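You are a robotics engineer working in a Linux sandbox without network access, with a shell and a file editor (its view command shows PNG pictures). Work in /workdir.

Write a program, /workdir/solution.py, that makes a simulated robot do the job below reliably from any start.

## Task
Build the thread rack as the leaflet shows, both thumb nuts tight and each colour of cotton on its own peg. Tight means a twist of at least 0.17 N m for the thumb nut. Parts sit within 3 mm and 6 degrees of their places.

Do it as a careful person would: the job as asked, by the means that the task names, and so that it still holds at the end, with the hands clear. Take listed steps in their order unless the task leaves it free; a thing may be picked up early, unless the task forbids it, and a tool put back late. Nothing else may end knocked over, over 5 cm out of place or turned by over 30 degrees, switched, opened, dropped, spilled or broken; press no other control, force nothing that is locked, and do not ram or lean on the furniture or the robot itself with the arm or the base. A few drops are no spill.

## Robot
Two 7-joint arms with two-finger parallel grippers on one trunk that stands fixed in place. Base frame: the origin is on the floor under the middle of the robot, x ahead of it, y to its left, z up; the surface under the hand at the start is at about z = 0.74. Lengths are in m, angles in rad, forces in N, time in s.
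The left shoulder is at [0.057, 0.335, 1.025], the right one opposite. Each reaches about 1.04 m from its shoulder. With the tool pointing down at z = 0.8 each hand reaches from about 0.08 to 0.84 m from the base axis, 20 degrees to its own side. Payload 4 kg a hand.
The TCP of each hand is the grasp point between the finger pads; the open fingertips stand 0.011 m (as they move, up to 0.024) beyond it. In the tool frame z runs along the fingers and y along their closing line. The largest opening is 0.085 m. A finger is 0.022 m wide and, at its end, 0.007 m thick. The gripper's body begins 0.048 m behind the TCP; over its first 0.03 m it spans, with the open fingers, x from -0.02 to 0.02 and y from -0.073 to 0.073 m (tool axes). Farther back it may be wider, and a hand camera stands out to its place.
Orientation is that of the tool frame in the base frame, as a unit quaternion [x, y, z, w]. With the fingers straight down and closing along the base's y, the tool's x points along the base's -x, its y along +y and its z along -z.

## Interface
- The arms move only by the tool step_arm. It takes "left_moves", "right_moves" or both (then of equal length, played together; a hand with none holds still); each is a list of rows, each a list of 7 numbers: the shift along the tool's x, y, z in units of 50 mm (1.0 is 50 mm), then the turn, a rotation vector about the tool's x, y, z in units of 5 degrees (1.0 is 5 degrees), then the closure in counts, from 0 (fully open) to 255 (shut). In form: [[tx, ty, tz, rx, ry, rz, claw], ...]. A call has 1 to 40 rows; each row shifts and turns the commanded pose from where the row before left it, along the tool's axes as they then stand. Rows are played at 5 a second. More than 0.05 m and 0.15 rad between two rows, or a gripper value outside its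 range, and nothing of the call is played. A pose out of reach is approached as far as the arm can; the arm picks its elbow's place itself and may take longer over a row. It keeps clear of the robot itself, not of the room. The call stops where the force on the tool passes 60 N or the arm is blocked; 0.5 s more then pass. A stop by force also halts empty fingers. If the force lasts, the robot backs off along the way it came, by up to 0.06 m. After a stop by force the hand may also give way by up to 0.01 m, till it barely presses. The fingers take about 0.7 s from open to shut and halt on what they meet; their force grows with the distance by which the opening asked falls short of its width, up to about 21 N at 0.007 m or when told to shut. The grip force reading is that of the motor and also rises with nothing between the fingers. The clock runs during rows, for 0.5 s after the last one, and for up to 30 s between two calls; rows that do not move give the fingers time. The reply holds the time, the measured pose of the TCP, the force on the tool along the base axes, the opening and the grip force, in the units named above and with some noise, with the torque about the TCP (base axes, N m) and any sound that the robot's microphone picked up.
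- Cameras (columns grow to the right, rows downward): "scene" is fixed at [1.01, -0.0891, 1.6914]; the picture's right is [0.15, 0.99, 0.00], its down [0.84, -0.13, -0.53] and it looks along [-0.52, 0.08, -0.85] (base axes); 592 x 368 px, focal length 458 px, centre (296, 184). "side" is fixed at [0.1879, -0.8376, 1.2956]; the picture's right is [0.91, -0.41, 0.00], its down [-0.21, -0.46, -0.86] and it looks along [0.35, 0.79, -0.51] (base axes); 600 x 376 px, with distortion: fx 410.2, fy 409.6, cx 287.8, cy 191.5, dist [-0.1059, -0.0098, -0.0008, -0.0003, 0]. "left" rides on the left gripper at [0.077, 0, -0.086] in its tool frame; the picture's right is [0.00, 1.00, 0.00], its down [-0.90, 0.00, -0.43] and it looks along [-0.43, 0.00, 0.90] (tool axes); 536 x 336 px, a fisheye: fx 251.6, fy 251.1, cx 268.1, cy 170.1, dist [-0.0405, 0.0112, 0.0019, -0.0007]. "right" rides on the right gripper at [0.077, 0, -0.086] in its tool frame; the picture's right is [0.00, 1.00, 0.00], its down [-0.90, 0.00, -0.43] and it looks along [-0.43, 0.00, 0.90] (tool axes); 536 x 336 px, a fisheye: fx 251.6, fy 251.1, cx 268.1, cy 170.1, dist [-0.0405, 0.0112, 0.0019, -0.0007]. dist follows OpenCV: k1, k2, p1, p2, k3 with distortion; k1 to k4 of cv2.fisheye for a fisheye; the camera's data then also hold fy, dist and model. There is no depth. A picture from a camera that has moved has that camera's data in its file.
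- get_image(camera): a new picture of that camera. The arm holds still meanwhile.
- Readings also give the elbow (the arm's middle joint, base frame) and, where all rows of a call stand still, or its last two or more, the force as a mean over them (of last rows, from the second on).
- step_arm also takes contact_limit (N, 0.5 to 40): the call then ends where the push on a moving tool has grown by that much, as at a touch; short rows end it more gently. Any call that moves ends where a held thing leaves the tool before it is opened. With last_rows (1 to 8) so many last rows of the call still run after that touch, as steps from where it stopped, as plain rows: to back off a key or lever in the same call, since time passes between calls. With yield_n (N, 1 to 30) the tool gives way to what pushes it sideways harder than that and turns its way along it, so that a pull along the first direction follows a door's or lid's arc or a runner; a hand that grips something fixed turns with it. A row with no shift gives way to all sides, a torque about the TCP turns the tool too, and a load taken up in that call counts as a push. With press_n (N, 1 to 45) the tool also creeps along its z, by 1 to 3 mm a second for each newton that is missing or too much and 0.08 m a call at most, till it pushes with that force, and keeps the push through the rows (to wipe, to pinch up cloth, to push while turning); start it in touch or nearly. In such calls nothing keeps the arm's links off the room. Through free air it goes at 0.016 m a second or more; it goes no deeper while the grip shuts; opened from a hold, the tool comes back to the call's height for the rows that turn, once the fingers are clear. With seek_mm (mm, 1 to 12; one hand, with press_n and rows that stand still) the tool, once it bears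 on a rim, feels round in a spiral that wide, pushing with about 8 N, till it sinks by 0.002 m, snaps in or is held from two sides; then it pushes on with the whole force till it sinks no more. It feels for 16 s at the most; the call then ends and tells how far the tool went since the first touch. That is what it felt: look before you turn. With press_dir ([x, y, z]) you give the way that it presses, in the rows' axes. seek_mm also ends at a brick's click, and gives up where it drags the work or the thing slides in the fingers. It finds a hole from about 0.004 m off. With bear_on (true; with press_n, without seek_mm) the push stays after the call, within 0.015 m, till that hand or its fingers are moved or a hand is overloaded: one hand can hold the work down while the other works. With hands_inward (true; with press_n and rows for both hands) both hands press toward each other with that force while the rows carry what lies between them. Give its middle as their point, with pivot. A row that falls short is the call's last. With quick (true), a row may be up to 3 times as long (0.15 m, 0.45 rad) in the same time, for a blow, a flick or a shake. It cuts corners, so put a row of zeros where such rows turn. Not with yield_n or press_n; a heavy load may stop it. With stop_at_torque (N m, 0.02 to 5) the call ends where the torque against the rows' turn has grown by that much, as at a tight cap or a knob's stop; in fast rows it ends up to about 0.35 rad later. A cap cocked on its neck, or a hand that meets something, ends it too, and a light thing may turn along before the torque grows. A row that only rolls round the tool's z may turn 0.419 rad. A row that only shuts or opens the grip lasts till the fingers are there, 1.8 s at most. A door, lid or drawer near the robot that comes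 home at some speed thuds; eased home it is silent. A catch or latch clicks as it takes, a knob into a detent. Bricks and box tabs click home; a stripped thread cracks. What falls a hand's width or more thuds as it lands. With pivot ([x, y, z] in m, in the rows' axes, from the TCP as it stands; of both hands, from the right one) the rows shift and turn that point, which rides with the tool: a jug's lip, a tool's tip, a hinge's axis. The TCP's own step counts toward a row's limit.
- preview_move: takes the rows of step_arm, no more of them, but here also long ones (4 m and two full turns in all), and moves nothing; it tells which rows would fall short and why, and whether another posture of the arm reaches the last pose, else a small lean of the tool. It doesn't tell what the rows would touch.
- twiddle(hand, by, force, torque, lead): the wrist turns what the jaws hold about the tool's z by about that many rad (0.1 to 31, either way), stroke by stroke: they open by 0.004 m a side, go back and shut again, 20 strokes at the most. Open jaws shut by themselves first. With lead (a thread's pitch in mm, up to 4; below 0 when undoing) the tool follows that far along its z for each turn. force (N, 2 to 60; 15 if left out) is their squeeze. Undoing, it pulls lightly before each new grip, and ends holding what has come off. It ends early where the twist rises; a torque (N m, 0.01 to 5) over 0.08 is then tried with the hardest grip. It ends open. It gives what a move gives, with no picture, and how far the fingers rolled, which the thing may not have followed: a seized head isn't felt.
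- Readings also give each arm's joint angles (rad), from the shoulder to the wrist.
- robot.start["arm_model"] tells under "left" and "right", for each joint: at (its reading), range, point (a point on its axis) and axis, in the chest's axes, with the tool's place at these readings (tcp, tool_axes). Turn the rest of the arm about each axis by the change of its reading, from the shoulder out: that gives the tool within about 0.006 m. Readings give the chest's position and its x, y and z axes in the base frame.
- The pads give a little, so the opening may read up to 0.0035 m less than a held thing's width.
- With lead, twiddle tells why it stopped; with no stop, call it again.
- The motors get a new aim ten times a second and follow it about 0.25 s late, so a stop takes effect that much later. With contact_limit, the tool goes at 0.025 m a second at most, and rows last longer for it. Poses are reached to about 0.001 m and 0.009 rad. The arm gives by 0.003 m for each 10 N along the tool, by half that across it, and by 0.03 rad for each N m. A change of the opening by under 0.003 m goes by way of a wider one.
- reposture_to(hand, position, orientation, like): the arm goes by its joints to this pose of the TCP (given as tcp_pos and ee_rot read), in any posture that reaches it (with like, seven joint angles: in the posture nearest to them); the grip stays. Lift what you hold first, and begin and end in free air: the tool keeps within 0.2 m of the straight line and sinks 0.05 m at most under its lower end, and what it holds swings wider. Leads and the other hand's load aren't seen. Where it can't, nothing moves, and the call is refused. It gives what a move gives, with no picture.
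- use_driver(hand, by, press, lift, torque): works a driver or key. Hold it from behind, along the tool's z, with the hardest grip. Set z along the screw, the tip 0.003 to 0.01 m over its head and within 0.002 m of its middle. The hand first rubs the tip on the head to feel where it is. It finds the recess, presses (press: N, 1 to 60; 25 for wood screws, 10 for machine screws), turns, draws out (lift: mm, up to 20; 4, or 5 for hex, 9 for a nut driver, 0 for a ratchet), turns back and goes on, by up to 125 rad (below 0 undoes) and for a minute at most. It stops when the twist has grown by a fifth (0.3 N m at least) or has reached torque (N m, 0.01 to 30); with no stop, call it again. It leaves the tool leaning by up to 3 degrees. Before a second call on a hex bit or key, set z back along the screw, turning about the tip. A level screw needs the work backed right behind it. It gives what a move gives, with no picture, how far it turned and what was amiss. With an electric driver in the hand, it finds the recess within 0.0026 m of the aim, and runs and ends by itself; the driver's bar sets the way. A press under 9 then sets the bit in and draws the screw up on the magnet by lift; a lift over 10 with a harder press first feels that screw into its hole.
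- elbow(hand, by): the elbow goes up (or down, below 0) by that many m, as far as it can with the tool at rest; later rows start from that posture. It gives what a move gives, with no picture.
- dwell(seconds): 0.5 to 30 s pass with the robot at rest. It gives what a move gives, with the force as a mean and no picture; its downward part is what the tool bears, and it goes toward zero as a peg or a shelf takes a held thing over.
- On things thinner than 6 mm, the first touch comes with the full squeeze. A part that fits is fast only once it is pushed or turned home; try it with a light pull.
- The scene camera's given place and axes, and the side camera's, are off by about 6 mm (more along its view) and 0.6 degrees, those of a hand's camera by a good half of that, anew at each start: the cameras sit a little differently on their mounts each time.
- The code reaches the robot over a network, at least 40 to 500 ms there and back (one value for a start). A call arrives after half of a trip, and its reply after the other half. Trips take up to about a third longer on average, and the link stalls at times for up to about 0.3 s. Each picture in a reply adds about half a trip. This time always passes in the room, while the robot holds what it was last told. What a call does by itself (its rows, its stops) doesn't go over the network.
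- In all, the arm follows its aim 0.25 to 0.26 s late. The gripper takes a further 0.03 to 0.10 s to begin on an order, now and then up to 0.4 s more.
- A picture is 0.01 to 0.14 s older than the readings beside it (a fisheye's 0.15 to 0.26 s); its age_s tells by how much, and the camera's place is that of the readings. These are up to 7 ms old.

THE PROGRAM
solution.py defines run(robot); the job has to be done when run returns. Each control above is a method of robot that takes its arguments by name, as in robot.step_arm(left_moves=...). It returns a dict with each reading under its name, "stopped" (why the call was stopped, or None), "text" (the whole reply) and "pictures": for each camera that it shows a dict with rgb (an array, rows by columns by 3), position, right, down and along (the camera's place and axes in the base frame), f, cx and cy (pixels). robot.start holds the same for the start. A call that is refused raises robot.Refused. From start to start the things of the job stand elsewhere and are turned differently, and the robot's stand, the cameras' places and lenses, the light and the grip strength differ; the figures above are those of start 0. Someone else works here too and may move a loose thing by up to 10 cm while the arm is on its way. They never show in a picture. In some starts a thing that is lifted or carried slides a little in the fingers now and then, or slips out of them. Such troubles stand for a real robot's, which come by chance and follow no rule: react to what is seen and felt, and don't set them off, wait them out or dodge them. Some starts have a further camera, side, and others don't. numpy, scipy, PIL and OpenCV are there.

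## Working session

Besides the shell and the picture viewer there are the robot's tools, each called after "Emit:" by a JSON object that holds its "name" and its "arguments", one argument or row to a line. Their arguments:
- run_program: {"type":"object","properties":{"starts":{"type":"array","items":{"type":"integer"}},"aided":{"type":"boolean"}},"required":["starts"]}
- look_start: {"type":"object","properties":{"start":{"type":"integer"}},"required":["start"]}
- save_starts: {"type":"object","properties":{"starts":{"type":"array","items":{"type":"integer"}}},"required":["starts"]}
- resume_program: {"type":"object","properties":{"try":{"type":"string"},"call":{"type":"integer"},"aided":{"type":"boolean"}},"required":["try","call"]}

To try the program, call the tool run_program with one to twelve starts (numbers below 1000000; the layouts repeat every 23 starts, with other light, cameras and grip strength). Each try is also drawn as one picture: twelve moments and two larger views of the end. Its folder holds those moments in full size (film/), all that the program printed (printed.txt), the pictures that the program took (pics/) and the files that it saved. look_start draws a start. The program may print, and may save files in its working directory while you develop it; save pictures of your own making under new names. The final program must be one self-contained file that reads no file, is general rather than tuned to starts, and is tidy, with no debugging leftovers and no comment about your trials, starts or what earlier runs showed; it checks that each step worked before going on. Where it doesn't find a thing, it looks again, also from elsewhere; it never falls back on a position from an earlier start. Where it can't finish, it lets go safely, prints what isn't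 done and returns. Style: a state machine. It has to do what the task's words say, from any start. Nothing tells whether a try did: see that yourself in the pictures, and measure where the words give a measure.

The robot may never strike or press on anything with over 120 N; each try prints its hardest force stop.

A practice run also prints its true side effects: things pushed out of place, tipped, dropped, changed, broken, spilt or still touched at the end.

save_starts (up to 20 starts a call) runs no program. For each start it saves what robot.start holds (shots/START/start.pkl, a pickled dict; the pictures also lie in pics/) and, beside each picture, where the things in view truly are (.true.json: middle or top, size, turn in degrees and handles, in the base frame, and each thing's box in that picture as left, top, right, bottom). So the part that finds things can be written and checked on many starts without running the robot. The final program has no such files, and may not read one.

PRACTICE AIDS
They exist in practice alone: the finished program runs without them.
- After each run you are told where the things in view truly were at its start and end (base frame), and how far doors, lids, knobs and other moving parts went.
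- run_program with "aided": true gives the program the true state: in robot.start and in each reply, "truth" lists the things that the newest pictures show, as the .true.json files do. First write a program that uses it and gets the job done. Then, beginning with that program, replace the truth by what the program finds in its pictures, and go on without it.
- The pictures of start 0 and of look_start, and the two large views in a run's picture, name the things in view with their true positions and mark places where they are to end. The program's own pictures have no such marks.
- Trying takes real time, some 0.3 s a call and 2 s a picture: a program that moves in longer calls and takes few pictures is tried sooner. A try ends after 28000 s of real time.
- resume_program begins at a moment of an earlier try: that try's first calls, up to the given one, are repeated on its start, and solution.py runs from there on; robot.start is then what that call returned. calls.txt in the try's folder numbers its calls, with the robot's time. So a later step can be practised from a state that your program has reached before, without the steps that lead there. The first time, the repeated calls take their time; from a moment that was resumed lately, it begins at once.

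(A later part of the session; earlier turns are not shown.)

```bash
cd /workdir; ls; wc -l src/*
```

```text
build.py
dev
mont.py
pics
runs
shots
solution.py
src
start0
truth.py
up.py
v
   120 src/00_head.py
     7 src/01_dbg.py
   139 src/10_solids.py
   165 src/20_parts.py
   202 src/30_vision.py
    99 src/32_search.py
    69 src/33_colours.py
   178 src/34_finding.py
   207 src/40_arm.py
   267 src/50_motion.py
   269 src/60_grasps.py
    74 src/65_steps.py
   421 src/70_handling.py
   363 src/80_job.py
  2580 total
```

```bash
cd /workdir; cat dev/dry.py | head -150
```

```text
# dry run of the job with the kinematic stand-in and no vision
from q16 import *
import io,contextlib
def dry(s,verbose=False):
    rig=setup(s); f=rig.robot; job=Job(f); job.rig=rig; job.rack.rig=rig
    job.rack.steps[0].part=rig.all(BASE)[0]; job.rack.steps[0].part.placed=True; job.rack.steps[0].done=True
    pic=f.start['pictures']['left']
    def get_image(camera):
        P=f.P[camera]@MOUNT; f.r['time_s']+=.5
        return {'pictures':{camera:{**pic,'position':P[:3,3],'right':P[:3,0],'down':P[:3,1],'along':P[:3,2]}}}
    f.get_image=get_image; old=f.step_arm
    def step_arm(**kw):
        r=old(**kw); r['stopped']=None; sol.CLOCK[0]=r['time_s']
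        for h in rig.hands:
            w=26*MM if job.step and job.step.part and job.step.shape is NUT else job.move.jaws[0] if job.move and job.move.hand is h else 0
            if h.claw>claw_for(w): r[h.name+'_opening']=w-MM
            r[h.name+'_torque']=[0,0,0.3*(h.claw==255)]
        if 'stop_at_torque' in kw and kw['stop_at_torque']>.2: r['stopped']='torque'
        if kw.get('contact_limit')==4 and job.step.shape is NUT and job.move.hand.load: r['stopped']='touch'
        return r
    f.step_arm=step_arm
    def nofit(thing,*a,**k): thing.score=.6; return thing
    sol.Fitting.feel_thread=lambda s,o:None; sol.fit=nofit; job.snapshot=lambda st:None
    job.take_stock=lambda *a,**k:None
    job.rack.steps[-1].failures=0
    b=io.StringIO()
    with contextlib.redirect_stdout(sys.stdout if verbose else b): job.run(job.choose)
    print(s,'t',round(f.r['time_s']),'cpu',round(time.process_time()))
    for l in b.getvalue().splitlines():
        if not re.match(r' *[\d.]+ c\d+ p',l) or ' stroke ' in l or (' plan ' in l and 'stop None' not in l): print('  ',l[:170])
if __name__=='__main__':
    for s in sys.argv[1:]:
        if s!='-v': dry(int(s),'-v' in sys.argv)
```

```bash
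cd /workdir; sed -i "s/kw\['stop_at_torque'\]>.2:/kw['stop_at_torque']>=.2:/" dev/dry.py; mkdir -p /tmp/dryrun; cd /tmp/dryrun; timeout 500 python3 /workdir/dev/dry.py 7 2>&1 | tail -30
```

```text
7 t 2264 cpu 33
   left thumb nut: the left thumb nut turns without getting tight
   left thumb nut: the left thumb nut turns without getting tight
   left thumb nut: the left thumb nut turns without getting tight
   left thumb nut: the left thumb nut turns without getting tight
   left thumb nut: the left thumb nut turns without getting tight
   left thumb nut: the left thumb nut turns without getting tight
   left thumb nut: the left thumb nut turns without getting tight
   left thumb nut: the left thumb nut turns without getting tight
   left thumb nut: the left thumb nut turns without getting tight
   Not done, or not in place: left thumb nut, right thumb nut
```

```bash
cd /workdir; cat src/80_job.py
```

```text
# ---------------------------------------------------------------- the job

KIT = {SIDE: 2, RAIL: 3, BAR: 1, REEL: 12, NUT: 2}
LOOKOUTS = ((0.6, 0.36), (0.1, 0.56), (-0.3, 0.62), (-0.7, 0.45), (0.0, 0.36))
PATIENCE = 8


class Job:
    """The state machine: each state is a method that returns the next state, or None at the end."""

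    def __init__(self, robot):
        self.rig = Rig(robot)
        self.rack = Rack(self.rig)
        self.step, self.move, self.stroke = self.rack.steps[0], None, None
        self.views, self.sought, self.amiss = [], None, []

    def run(self, state=None):
        state = state or self.unfold
        while state:
            self.snapshot(state)  # DBG
            try:
                state = state()
            except Trouble as trouble:
                state = self.recovery(trouble)

    # getting to know the table

    def unfold(self):
        """Brings both arms up and out to the sides, elbows up."""
        for hand in self.rig.hands:
            hand.follow(hand.raised(hand.aim[None], 1.15 - hand.aim[2, 3]))
        for hand in self.rig.hands:
            hand.reposture(hand.berth)
        return self.look_round

    def look_round(self):
        """Finds the large things from high up."""
        rig, again = self.rig, self.step.failures
        rig.floor = TABLE + 0.25
        for hand in rig.hands:
            for bearing, distance in LOOKOUTS:
                hand.go(hand.stance((bearing + 0.15 * np.sin(2 * again)) * np.sign(hand.shoulder[1]), distance, 1.16, 0.5))
                self.views.append(hand.look())
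            hand.park()
        rig.things = find_layout(self.views)
        if not rig.all(BASE) or len(rig.all(BOARD)) < 2 and again < 2:
            raise Trouble("the base and the kit's boards were not all found")
        self.step.part = rig.all(BASE)[0]
        self.step.part.placed, self.sought = True, self.step.part
        rig.floor = TABLE + (0.04 if len(rig.all(SIDE)) == 2 else 0.15)
        return self.survey

    def tour(self, points, distance=0.27):
        """Views of the points, each by the hand that it suits; views of the same point differ."""
        views = []
        owners = [min(self.rig.hands, key=lambda hand: hand.handicap(point) + 0.3 * (not hand.other.is_parked)) for point in points]
        for hand in sorted(self.rig.hands, key=lambda hand: hand.is_parked):
            views += self.visit(hand, [point for point, owner in zip(points, owners) if owner is hand], distance)
        return views

    def visit(self, hand, points, distance):
        """Views of the points by one hand; a point that it cannot get at is left out."""
        views, earlier = [], []
        for point in points:
            hand.other.park()
            pose = hand.outlook(point, distance, [pose for seen, pose in earlier if np.allclose(seen, point)])
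            if pose is not None:
                earlier.append((point, pose))
                try:
                    hand.go(pose)
                except Blocked as blocked:
                    note("visit", blocked)  # DBG
                    continue
                views.append(hand.look())
        return views

    def survey(self):
        """Calibrates the cameras on the base and the boards, and finds all the parts."""
        rig = self.rig
        corners = np.vstack([apply(thing.pose, thing.shape.corners) for thing in rig.all(BASE, BOARD)])
        points, views = raster(area_round(corners, 0), 0.15), []
        owners = [min(rig.hands, key=lambda hand: hand.handicap(point)) for point in points]
        for hand in rig.hands[::-1]:
            views += self.visit(hand, [self.step.part.centre] * 6 + [point for point, owner in zip(points, owners) if owner is hand], 0.27)
        adjust(rig.all(BASE, BOARD, SIDE), self.views + views, rig.things)
        balance(views, rig.things)
        mark_slots(rig.things)
        rig.things += find_pins(views, rig.things)
        rig.area = area_round(corners, 0.11)
        self.take_stock(views, rig.area)
        self.views = views
        return self.look_closer

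    def look_closer(self):
        """Looks again at the doubtful parts, and all over the table if any are missing."""
        rig = self.rig
        doubtful = [thing for thing in rig.all(RAIL, BAR, REEL, NUT) if is_doubtful(thing, self.views)]
        points = [thing.centre for thing in doubtful for _ in range(2)] + list(self.all_over() if self.missing() else [])
        if points:
            views = self.views + self.lookout(points)
            rig.things = [thing for thing in rig.things if thing not in doubtful]
            for reel in rig.all(REEL):
                reel.colour = ""
            self.take_stock(views, Solid(rig.area.pose, rig.area.half + 0.03), doubtful)
        rig.ground = Delaunay(np.vstack([apply(thing.pose, thing.shape.middle + 0.9 * (thing.shape.corners - thing.shape.middle))
                                         for thing in rig.things if thing.shape is not LEAFLET])[:, :2])
        rig.floor, self.views, self.step.done = TABLE, [], True
        return self.choose

    def all_over(self):
        """Points that cover the table, other ones each time."""
        area = self.rig.area
        return raster(Solid(area.pose, area.half - 0.06), 0.17) + 0.04 * heading(2.4 * self.step.failures)

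    def missing(self):
        held = [hand.load.thing.shape for hand in self.rig.hands if hand.load]
        counts = {shape: count - len(self.rig.all(shape)) - held.count(shape) for shape, count in KIT.items()}
        return {shape: count for shape, count in counts.items() if count}

    def take_stock(self, views, area, guesses=(), doubtful=True):
        """Strikes off the loose parts that the views no longer show, and finds the missing ones in the area."""
        rig, sweep = self.rig, Sweep(views, area)
        for thing in rig.all(*KIT):
            near = [view for view in views_on(thing.centre, views, 4) if np.linalg.norm(view.pose[:3, 3] - thing.centre) < 0.35]
            if not thing.placed and len(near) > 1 and not confirm(thing, near, rig.things) and thing.seen > 60:
                rig.things.remove(thing)
        for shape, count in self.missing().items():
            found = find(shape, count, sweep, rig.things, [guess for guess in guesses if guess.shape is shape], doubtful)
            rig.things += found
            note("found", shape.name, count, [(round(t.score, 2), (t.centre / MM).astype(int).tolist(), int(np.degrees(tilt_of(t.pose)))) for t in found])  # DBG
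        named = {reel.colour for reel in rig.all(REEL)}
        name_colours([reel for reel in rig.all(REEL) if not reel.colour], [name for name in COTTONS if name not in named],
                     views, rig.things)

    def lookout(self, points):
        """Views of the points, taken from high enough to clear a side whose place is not known."""
        self.rig.floor = TABLE + 0.17 * (SIDE in self.missing() or self.sought.shape is SIDE)
        try:
            return self.tour(points)
        finally:
            self.rig.floor = TABLE

    def search_near(self):
        """Looks for a thing round the place where it was last seen."""
        rig, sought = self.rig, self.sought
        centre = np.r_[sought.centre[:2], TABLE + 0.02]
        around = [centre + 0.07 * heading(self.step.failures + 2 * np.pi * index / 5) for index in range(5)]
        self.views = self.lookout([sought.centre] * 2 + around)
        rig.things = [thing for thing in rig.things if thing is not sought]
        self.take_stock(self.views, Solid(frame(centre), np.array([0.2, 0.2, 0.1])), round_about(sought), doubtful=False)
        return self.search_all if self.missing() else self.choose

    def search_all(self):
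        """Looks for what is missing all over the table."""
        area = self.rig.area
        self.take_stock(self.views + self.lookout(self.all_over()), Solid(area.pose, area.half + 0.1), round_about(self.sought))
        self.views = []
        return self.choose

    def search_base(self):
        """Finds the rack again after it has been moved."""
        rig, base = self.rig, self.rack.base
        riders = [thing for thing in rig.things if thing.placed and thing is not base]
        others = [thing for thing in rig.things if not thing.placed]
        rig.floor = TABLE + 0.16
        views = self.tour([base.centre] * 4, 0.4)
        rig.floor = TABLE
        sweep = Sweep(views, Solid(frame(base.centre), np.array([0.3, 0.3, 0.1])), 3 * MM)
        trials = [Thing(BASE, base.pose), *sweep.propose(BASE, RESTS[BASE][0], 5)]
        found = best_of([fit(trial, views, others, LEVEL) for trial in trials], 1, [], 0.3)
        if not found:
            raise Lost(base)
        change = found[0].pose @ inverse(base.pose)
        for part in (base, *riders):
            part.pose = change @ part.pose
        return self.place if self.move and self.move.hand.load else self.choose

    # building

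    def choose(self):
        """Takes the first step of the leaflet that is not done."""
        if self.step.done:
            self.rig.shunned = []
        self.step = next((step for step in self.rack.steps if not step.done), self.rack.steps[-1])
        if self.step.inspect_first or self.step.done:
            return self.inspect
        return self.start_screwing if self.step.part else self.plan

    def inspect(self):
        """Looks the rack over from several sides, and takes up again a step whose part is out of place."""
        steps = self.rack.steps
        points = [apply(side.goal, np.array([0, y, z]) * MM) for side in steps[1:3]
                  for y, z in ((STUD_Y, POST_TOP), (STUD_Y, POST_TOP), STEPS[1])]
        self.amiss = self.rack.review(self.tour(points, 0.24))
        for step in self.amiss[::-1]:
            if step.shape is not NUT and not any(other.part and step in other.below for other in steps):
                thing, self.step = step.part, step
                step.done, step.part, thing.placed = False, None, False
                raise Lost(thing, "is out of place")
        for step in steps[-2:]:
            if step.done and self.rack.stands_high(step):
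                step.done, self.step = False, step
                raise Trouble(f"the {step.name} stands too high")
        self.step.inspect_first = False
        return self.finish if self.step.done else self.choose

    def plan(self):
        step = self.step
        things = [thing for thing in self.rig.all(step.shape) if not thing.placed and thing.colour == step.colour]
        if not things:
            raise Missing(f"no {step.name} is in sight")
        alike = [other for other in self.rack.steps if (other.shape, other.colour) == (step.shape, step.colour)]
        self.move = plan(self.rig, things, [other.goal for other in alike if not other.part])
        if self.move is None:
            raise Missing(f"no way was found to carry the {step.name}")
        note("plan", step.name, self.move.hand.name, self.move.cost, "pitch", np.degrees(np.pi - tilt_of(self.move.grasp)), "grip", (inverse(self.move.thing.pose) @ self.move.grasp)[:3, 3] / MM, "from", self.move.thing.centre / MM, "stop", None if self.move.stop is None else self.move.stop[:3, 3] / MM)  # DBG
        return self.pick

    def pick(self):
        if not take(self.move):
            return self.plan
        return self.place if self.move.stop is None else self.stop_over

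    def stop_over(self):
        """Sets the part down so that it can be taken in a better hold."""
        set_down(self.move.hand, self.move.stop)
        self.step.failures += 0.5
        return self.plan

    def place(self):
        Fitting(self.rack, self.move.hand, self.step).run()
        return self.check

    def check(self):
        """Lets go of the part and sees that it sits in its place."""
        rack, step, thing = self.rack, self.step, self.move.thing
        if not (rack.accept(step, thing, [release(self.move.hand)], 0.45)
                or rack.accept(step, thing, self.tour([thing.centre] * 3), 0.33)):
            raise Lost(thing, "does not sit in its place")
        step.done = step.shape is not NUT
        return self.choose

    def start_screwing(self):
        """Chooses how to turn the nut, and takes the open fingers down round it."""
        step = self.step
        stroke = cheapest(stroke for hand in self.rig.hands for stroke in strokes_of(hand, step))
        if stroke is None:
            raise Trouble(f"no hand can turn the {step.name}")
        hand, first = stroke.hand, stroke.angles[:1]
        note("stroke", hand.name, stroke.cost, np.degrees(stroke.angles[[0, -1]]), "pitch", np.degrees(np.pi - tilt_of(stroke.grip)), stroke.grip[:3, 3] / MM)  # DBG
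        approach(hand, stroke.poses(first)[0], NUT_JAWS, step.part)
        self.rack.locate([hand.look()], step)
        self.stroke = stroke
        if not reach_down(hand, stroke.poses(first)[0]):
            raise Trouble(f"the fingers did not get round the {step.name}")
        return self.run_down

    def run_down(self):
        """Runs the nut down the free part of its thread with a light grip."""
        stroke, resisted_before = self.stroke, False
        while self.step.misses(self.step.part.pose)[0, 2] > 0.3 * MM:
            angle, resisted = stroke.turn_nut(NUT_JAWS[0] - 4 * MM, SNUG, stroke.angles, **stroke.brisk)
            stroke.sink(THREAD * max(angle, 0.5) / (2 * np.pi))
            stroke.swing_back()
            if resisted and resisted_before:
                break
            resisted_before = resisted
        return self.tighten

    def tighten(self):
        """Turns the nut slowly with a firm grip, till it resists a fresh grip from the start."""
        stroke, turned, resisted_before = self.stroke, 0.0, False
        stroke.sink(NUT_TRAVEL)
        self.rack.remember(self.step)
        while turned < 10 * np.pi:
            angle, resisted = stroke.turn_nut(0, FIRM, stroke.angles[:10], turning=0.07)
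            if resisted and resisted_before and angle < 0.7:
                return self.wrench
            stroke.swing_back()
            turned, resisted_before = turned + max(angle, 1), resisted
        raise Trouble(f"the {self.step.name} turns without getting tight")

    def wrench(self):
        """Gives the nut its last twist, by steps that end without the recoil of a torque stop."""
        twists = []
        for twist in itertools.islice(self.stroke.twists(), 12):
            twists.append(twist)
            if twist > TIGHT:
                break
        if max(twists) < FIRM and np.mean(twists[-6:]) < FIRM / 2:
            raise Trouble(f"the {self.step.name} is not tight yet")
        self.step.done = True
        return self.leave_nut

    def leave_nut(self):
        stroke, self.stroke = self.stroke, None
        let_go(stroke.hand, NUT_JAWS)
        return self.choose

    # troubles, and the end

    def recovery(self, trouble):
        """The state that deals with a trouble."""
        print(f"{self.step.name}: {trouble}")
        note("TROUBLE", trouble)  # DBG
        rig, hand = self.rig, self.move and self.move.hand
        rig.shunned, rig.attempt = rig.shunned + rig.attempt, []
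        self.step.failures += 1
        if self.step.failures > PATIENCE:
            return self.finish
        if not self.rack.steps[0].done:
            return self.look_round
        if self.stroke:
            return self.leave_nut
        if hand and hand.load and not is_gripping(hand, hand.load.jaws):
            return self.mind_load
        if isinstance(trouble, Lost) and trouble.thing.shape is BASE:
            return self.search_base
        if hand and hand.load:
            return self.unload
        if isinstance(trouble, Lost):
            self.sought = trouble.thing
            return self.search_near
        return self.search_all if isinstance(trouble, Missing) else self.choose

    def mind_load(self):
        """Finds out whether the load has fallen out of the fingers or has only twisted in them."""
        hand = self.move.hand
        hand.shut()
        if hand.opening > 1.5 * MM:
            hand.load.jaws = hand.opening + np.array([0, 10 * MM])
            return self.unload
        self.sought, hand.load = hand.load.below(hand.pose), None
        return self.search_near

    def unload(self):
        """Sets down the part that could not be placed, so that it can be taken anew."""
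        set_down(self.move.hand, nearest_rest(self.move.hand))
        return self.choose

    def finish(self):
        """Lets go, takes the hands clear and tells how the job stands."""
        for hand in sorted(self.rig.hands, key=lambda hand: hand.is_parked):
            try:
                if self.stroke:
                    self.leave_nut()
                if hand.load and hand.opening > 1.5 * MM:
                    self.unload()
            except Trouble as trouble:
                print(trouble)
            try:
                hand.park()
            except Trouble as trouble:
                print(trouble)
        left = [step.name for step in self.rack.steps if not step.done or step in self.amiss]
        print("Not done, or not in place: " + ", ".join(left) if left else "The rack is built and both thumb nuts are tight.")
        return None


def run(robot):
    Job(robot).run()
```

```bash
cd /workdir; cat src/65_steps.py; cat src/70_handling.py | head -230
```

```text
# ---------------------------------------------------------------- the leaflet's steps

@dataclass
class Joint:
    """How a kind of part meets the rack, in millimetres of the rack's axes.

    Its ends go in one after the other; each is aimed by its inset toward the part's middle,
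    and goes in where it misses its opening by less than its window.
    """
    ends: np.ndarray
    depth: float
    windows: tuple = ((1.1, 1.1), (1.1, 1.1))
    insets: tuple = (0, 0)


NUT_TRAVEL = 6.5 * MM
ONE_END, TWO_ENDS = np.zeros((1, 3)), np.array([-SLOT_X * X, SLOT_X * X])
JOINTS = {SIDE: Joint(np.array([-90 * Y, 90 * Y]), SLOT_TOP - SLOT_FLOOR, ((0.55, 4), (4, 0.8)), (3, 0.5)),
          RAIL: Joint(TWO_ENDS, DOWEL), REEL: Joint(ONE_END, PEG_TOP - RAIL_TOP),
          BAR: Joint(TWO_ENDS, STUD_TOP - POST_TOP), NUT: Joint(ONE_END, STUD_TOP - POST_TOP - BAR_TOP)}


@dataclass(eq=False)
class Step:
    """One part of the rack: it goes to a point (millimetres) of the part below, or midway between two."""
    name: str
    shape: Shape
    below: tuple = ()
    point: tuple = (0, 0, 0)
    colour: str = ""
    part: Thing = None
    seat: np.ndarray = None
    done: bool = False
    failures: int = 0
    inspect_first: bool = False

    @property
    def goal(self):
        poses = [step.part.pose @ frame(np.array(self.point) * MM) for step in self.below]
        if len(poses) == 1:
            return poses[0]
        left, right = (pose[:3, 3] for pose in poses)
        return frame_zx((left + right) / 2, Z, right - left)

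    def matched(self, pose):
        """The same placing of the part, with its axes as near to the goal's as its symmetry allows."""
        poses = pose @ self.shape.symmetries
        return poses[np.argmax(np.einsum("nij,ij->n", poses[:, :3, :3], self.goal[:3, :3]))]

    def misses(self, pose):
        """By how much each end of the part at this pose misses its place, in the goal's axes."""
        ends = JOINTS[self.shape].ends * MM
        return apply(inverse(self.goal) @ self.matched(pose), ends) - ends

    def is_met_by(self, pose):
        """Whether the part at this pose is in its place; none can lie deeper, and a nut counts from the start of its thread."""
        misses, is_nut = self.misses(pose), self.shape is NUT
        misses[:, 2] = np.maximum(misses[:, 2] - is_nut * NUT_TRAVEL, 0)
        return np.linalg.norm(misses, axis=1).max() < (2.5 + 1.5 * is_nut) * MM and tilt_of(self.matched(pose)) < 0.1


def leaflet_steps():
    base = Step("base", BASE)
    sides = [Step(f"{name} side", SIDE, (base,), (x, 0, SLOT_FLOOR)) for name, x in (("left", -SLOT_X), ("right", SLOT_X))]
    rails = [Step(f"{name} rail", RAIL, tuple(sides), (0, y, top)) for name, (y, top) in zip(("bottom", "middle", "top"), STEPS)]
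    rows = (("white", "grey", "brown", "black"), ("green", "teal", "blue", "purple"), ("red", "orange", "yellow", "pink"))
    reels = [Step(f"{colour} reel", REEL, (rail,), (x, 0, RAIL_TOP), colour)
             for rail, colours in zip(rails[::-1], rows) for colour, x in zip(colours, PEGS)]
    bar = Step("tie bar", BAR, tuple(sides), (0, STUD_Y, POST_TOP))
    nuts = [Step(f"{side.name.split()[0]} thumb nut", NUT, (side,), (0, STUD_Y, POST_TOP + BAR_TOP)) for side in sides]
    rails[0].inspect_first = bar.inspect_first = True
    return [base, *sides, *rails, *reels, bar, *nuts]


# ---------------------------------------------------------------- handling

TOUCH = 2.5


class Lost(Trouble):
    """A thing is not where it was thought to be."""

    def __init__(self, thing, why="is not where it was"):
        super().__init__(f"the {thing} {why}")
        self.thing = thing


STILL = leeway((1, 1, 1e-3), (1e-5, 1e-5, 0.015))


def confirm(thing, views, others):
    """Whether a loose thing is still about where it was; if so, its pose is brought up to date."""
    others = [other for other in others if other is not thing]
    still = fit(Thing(thing.shape, thing.pose), views, others, STILL, (3, 2))
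    moved = fit(Thing(thing.shape, thing.pose), views, others, LEVEL)
    seen = moved if moved.score > still.score + 0.06 else still
    note("confirm", thing, still.score, moved.score, seen.seen, deviation(thing.pose, seen.pose, shape=thing.shape))  # DBG
    thing.seen = seen.seen
    if seen.score >= 0.28:
        thing.pose = seen.pose
    return seen.score >= 0.28


def clear_of(hand, grasp, thing):
    """The lowest pose over the grasp at which the open hand is well clear of the thing."""
    poses = np.concatenate([hand.raised(backed_off(grasp)[None], lift) for lift in LIFTS[:8]])
    gaps, _ = hand.clearance(poses, hand.own_body(), Solids(thing.solids))
    return poses[np.argmax(np.where(np.isfinite(hand.strain(poses)), np.minimum(gaps, 0.012), -1))]


def approach(hand, grasp, jaws, thing):
    """Takes the open hand to just over the thing."""
    hand.other.park()
    if hand.is_twisted:
        hand.start_afresh()
    hand.rig.attempt, hand.claw = [(hand, grasp)], claw_for(jaws[1])
    hand.go(clear_of(hand, grasp, thing))


def reach_down(hand, grasp):
    """Lowers the open fingers round a thing; False if they meet something."""
    if not hand.is_at(backed_off(grasp), 8 * MM, 0.1):
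        hand.go(backed_off(grasp))
    stopped = hand.follow([backed_off(grasp, 0.85 * HOVER), grasp], 5 * MM, contact_limit=4)
    note("down", stopped, deviation(grasp, hand.pose, grasp), hand.force)  # DBG
    for allowed in (1.5 * MM, 2.5 * MM):
        if not stopped and not hand.is_at(grasp, allowed, 10 * allowed):
            hand.aim = between(hand.aim, hand.pose, 0.5)
            stopped = hand.follow([grasp], MM, contact_limit=4)
            note("  homed", deviation(grasp, hand.pose, grasp), hand.force)  # DBG
    return hand.is_at(grasp, 3 * MM)


def let_go(hand, jaws):
    """Opens the fingers and draws them back."""
    hand.set_opening(jaws[1])
    hand.load = None
    hand.follow([backed_off(hand.aim)], 8 * MM)


def is_gripping(hand, jaws):
    return -4 * MM < hand.opening - jaws[0] < 2 * MM


def take(move):
    """Takes up the thing; False if it has shifted so that the grasp must be chosen anew."""
    hand, thing, rig = move.hand, move.thing, move.hand.rig
    grip = inverse(thing.pose) @ move.grasp
    approach(hand, move.grasp, move.jaws, thing)
    if not confirm(thing, [hand.look()], rig.things):
        raise Lost(thing)
    grasp = thing.pose @ grip
    if gap(grasp, move.grasp)[0] > 4 * MM or gap(grasp, move.grasp)[1] > 0.15:
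        return False
    reached = reach_down(hand, grasp)
    if reached:
        hand.shut()
    note("shut", hand.opening / MM, hand.force)  # DBG
    if not reached or not is_gripping(hand, move.jaws):
        let_go(hand, move.jaws)
        raise Lost(thing, "could not be grasped")
    stray = inverse(hand.pose) @ grasp
    hold = frame(stray[:3, 3] * [1, 0, 1]) @ turn(rotation_vector(stray) * Y) @ inverse(grip)
    hand.load = Load(thing, move.jaws, hold, hand.pose[2, :3])
    rig.things.remove(thing)
    stopped = hand.follow([shifted(hand.aim, HOVER * Z)], 6 * MM)
    if stopped not in (None, SHORT) or not is_gripping(hand, move.jaws):
        raise Trouble(f"the {thing} did not come up")
    hand.look()
    return True


def attitude_for(hand, goal):
    """Which of the load's like attitudes at the goal suits the hand best, as it is held."""
    load = hand.load
    options = Options(hand, load.thing, goal, load.grips)
    if not len(agree(options)[0]):
        return None
    return inverse(goal) @ options.best(0) @ load.hold


def lower(hand, target, marks):
    """Lowers the load through marks (height over the target, length of a row) till it touches; returns its height."""
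    heights, steps = np.array(marks).T
    stopped = hand.follow([shifted(target, height * Z) for height in heights], steps, contact_limit=TOUCH)
    note("lower", stopped and stopped[:30], deviation(target, hand.pose), hand.force, hand.reading("torque") * 100)  # DBG
    if not is_gripping(hand, hand.load.jaws):
        raise Trouble(f"the {hand.load.thing} has left the fingers")
    return hand.pose[2, 3] - target[2, 3]


def release(hand):
    """Leaves the load where it is, and returns a view of it from above."""
    thing, jaws, grasp = hand.load.thing, hand.load.jaws, hand.pose
    thing.pose = grasp @ hand.load.hold
    hand.rig.things.append(thing)
    let_go(hand, jaws)
    clear = clear_of(hand, grasp, thing)
    if not hand.is_at(clear, 8 * MM, 0.1):
        hand.go(clear)
    return hand.look()


def nearest_rest(hand):
    """The nearest resting place at which the hand can leave its load, or else the place that it came from."""
    load = hand.load
    places = resting_places(hand.rig, load.thing)
    places = places[np.argsort(np.linalg.norm(places[:, :3, 3] - hand.pose[:3, 3], axis=1))[:900:3]]
    cost = ease(hand, load.thing, places, load.grips) + 5 * np.linalg.norm(places[:, :3, 3] - hand.pose[:3, 3], axis=1)
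    return next((place for place in places[np.argsort(cost)[:40]] if attitude_for(hand, place) is not None), load.origin)


def set_down(hand, place):
    """Sets the load down at a resting place."""
    thing, attitude = hand.load.thing, attitude_for(hand, place)
    pose = place if attitude is None else place @ attitude
    hand.rig.attempt = [(hand, pose @ inverse(hand.load.hold))]
    hand.go(hand.raised((pose @ inverse(hand.load.hold))[None], 0.04)[0])
    hand.look()
    lower(hand, pose @ inverse(hand.load.hold), [(0.03, 4 * MM), (4 * MM, 4 * MM), (-8 * MM, MM)])
    view = release(hand)
    thing.pose = pose
    if not confirm(thing, [view], hand.rig.things):
        raise Lost(thing)


# ---------------------------------------------------------------- the rack

# How far a part may sit from where it was last seen: millimetres and radians in its own axes.
PLAY = {SIDE: ((0.5, 0.5, 0.03), (0.0003, 0.008, 0.004)), RAIL: ((1, 0.7, 0.05), (0.002, 0.0005, 0.006)),
        BAR: ((1.5, 0.7, 0.05), (0.002, 0.0005, 0.006)), REEL: ((1, 1, 0.2), (0.02, 0.02, 0.01)),
        NUT: ((1, 1, 0.05), (0.01, 0.01, 0.01))}
SEATING = ((2, 2, 4), (0.04, 0.04, 0.02))


class Rack:
    """The steps of the leaflet, and the parts that stand so far."""

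    def __init__(self, rig):
        self.rig, self.steps, self.views = rig, leaflet_steps(), []

    @property
    def base(self):
        return self.steps[0].part

    def remember(self, step):
        step.seat = inverse(self.base.pose) @ step.part.pose

    def refit(self, step):
        """Fits a part anew, starting from where it was last remembered, so that errors do not add up."""
        part = step.part
        riders = [other.part for other in self.steps if other.part and other.below == (step,)]
        change = self.base.pose @ step.seat @ inverse(part.pose)
        for thing in (part, *riders):
            thing.pose = change @ thing.pose
        before = part.pose  # DBG
        fit(part, self.views, self.rig.things, leeway(*PLAY[step.shape], part.pose, part.centre), (3, 2), riders)
        note("  refit", step.name, part.score, part.seen, deviation(before, part.pose, before), "off", step.misses(part.pose).ravel() / MM)  # DBG

    def locate(self, views, step):
        """Finds the rack as a whole in the views, and then the parts that this step rests on."""
        self.views = views
        base, *riders = parts = [other.part for other in self.steps if other.part]
        before = [part.pose for part in parts]
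        fit(base, views, self.rig.things, leeway((3, 3, 1e-3), (1e-5, 1e-5, 0.02)), riders=riders)
        note("locate", base.score, base.seen, deviation(before[0], base.pose, shape=BASE))  # DBG
        if base.score < 0.28:
            for part, pose in zip(parts, before):
                part.pose = pose
            raise Lost(base)
        for below in step.below:
            if below.part is not base:
                self.refit(below)

    def sits(self, step, least):
        """Whether the newest views show the step's part in its place, with at least this score."""
        part = step.part
        self.refit(step)
        astray = fit(Thing(part.shape, part.pose), self.views, [other for other in self.rig.things if other is not part],
                     leeway(*SEATING, part.pose, part.centre))
        note("  astray", astray.score, step.misses(astray.pose).ravel() / MM)  # DBG
        if astray.score > part.score + 0.06 and not step.is_met_by(astray.pose):
            return False
        if part.score < least or not (step.is_met_by(part.pose) or step.is_met_by(astray.pose)):
            return False
        self.remember(step)
        return True

    def accept(self, step, thing, views, least):
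        """Counts the thing as part of the rack if the views show it in its place; a nut may still stand high."""
        self.locate(views, step)
        before, step.part = thing.pose, thing
        thing.pose = step.goal @ frame((step.shape is NUT) * np.clip(step.misses(before)[0, 2], 0, NUT_TRAVEL) * Z)
        self.remember(step)
        thing.placed = self.sits(step, least)
        if not thing.placed:
            step.part, thing.pose = None, before
        return thing.placed

    def review(self, views):
        """Brings every part's pose up to date; returns the steps whose parts are plainly out of place."""
        self.locate(views, self.steps[0])
```

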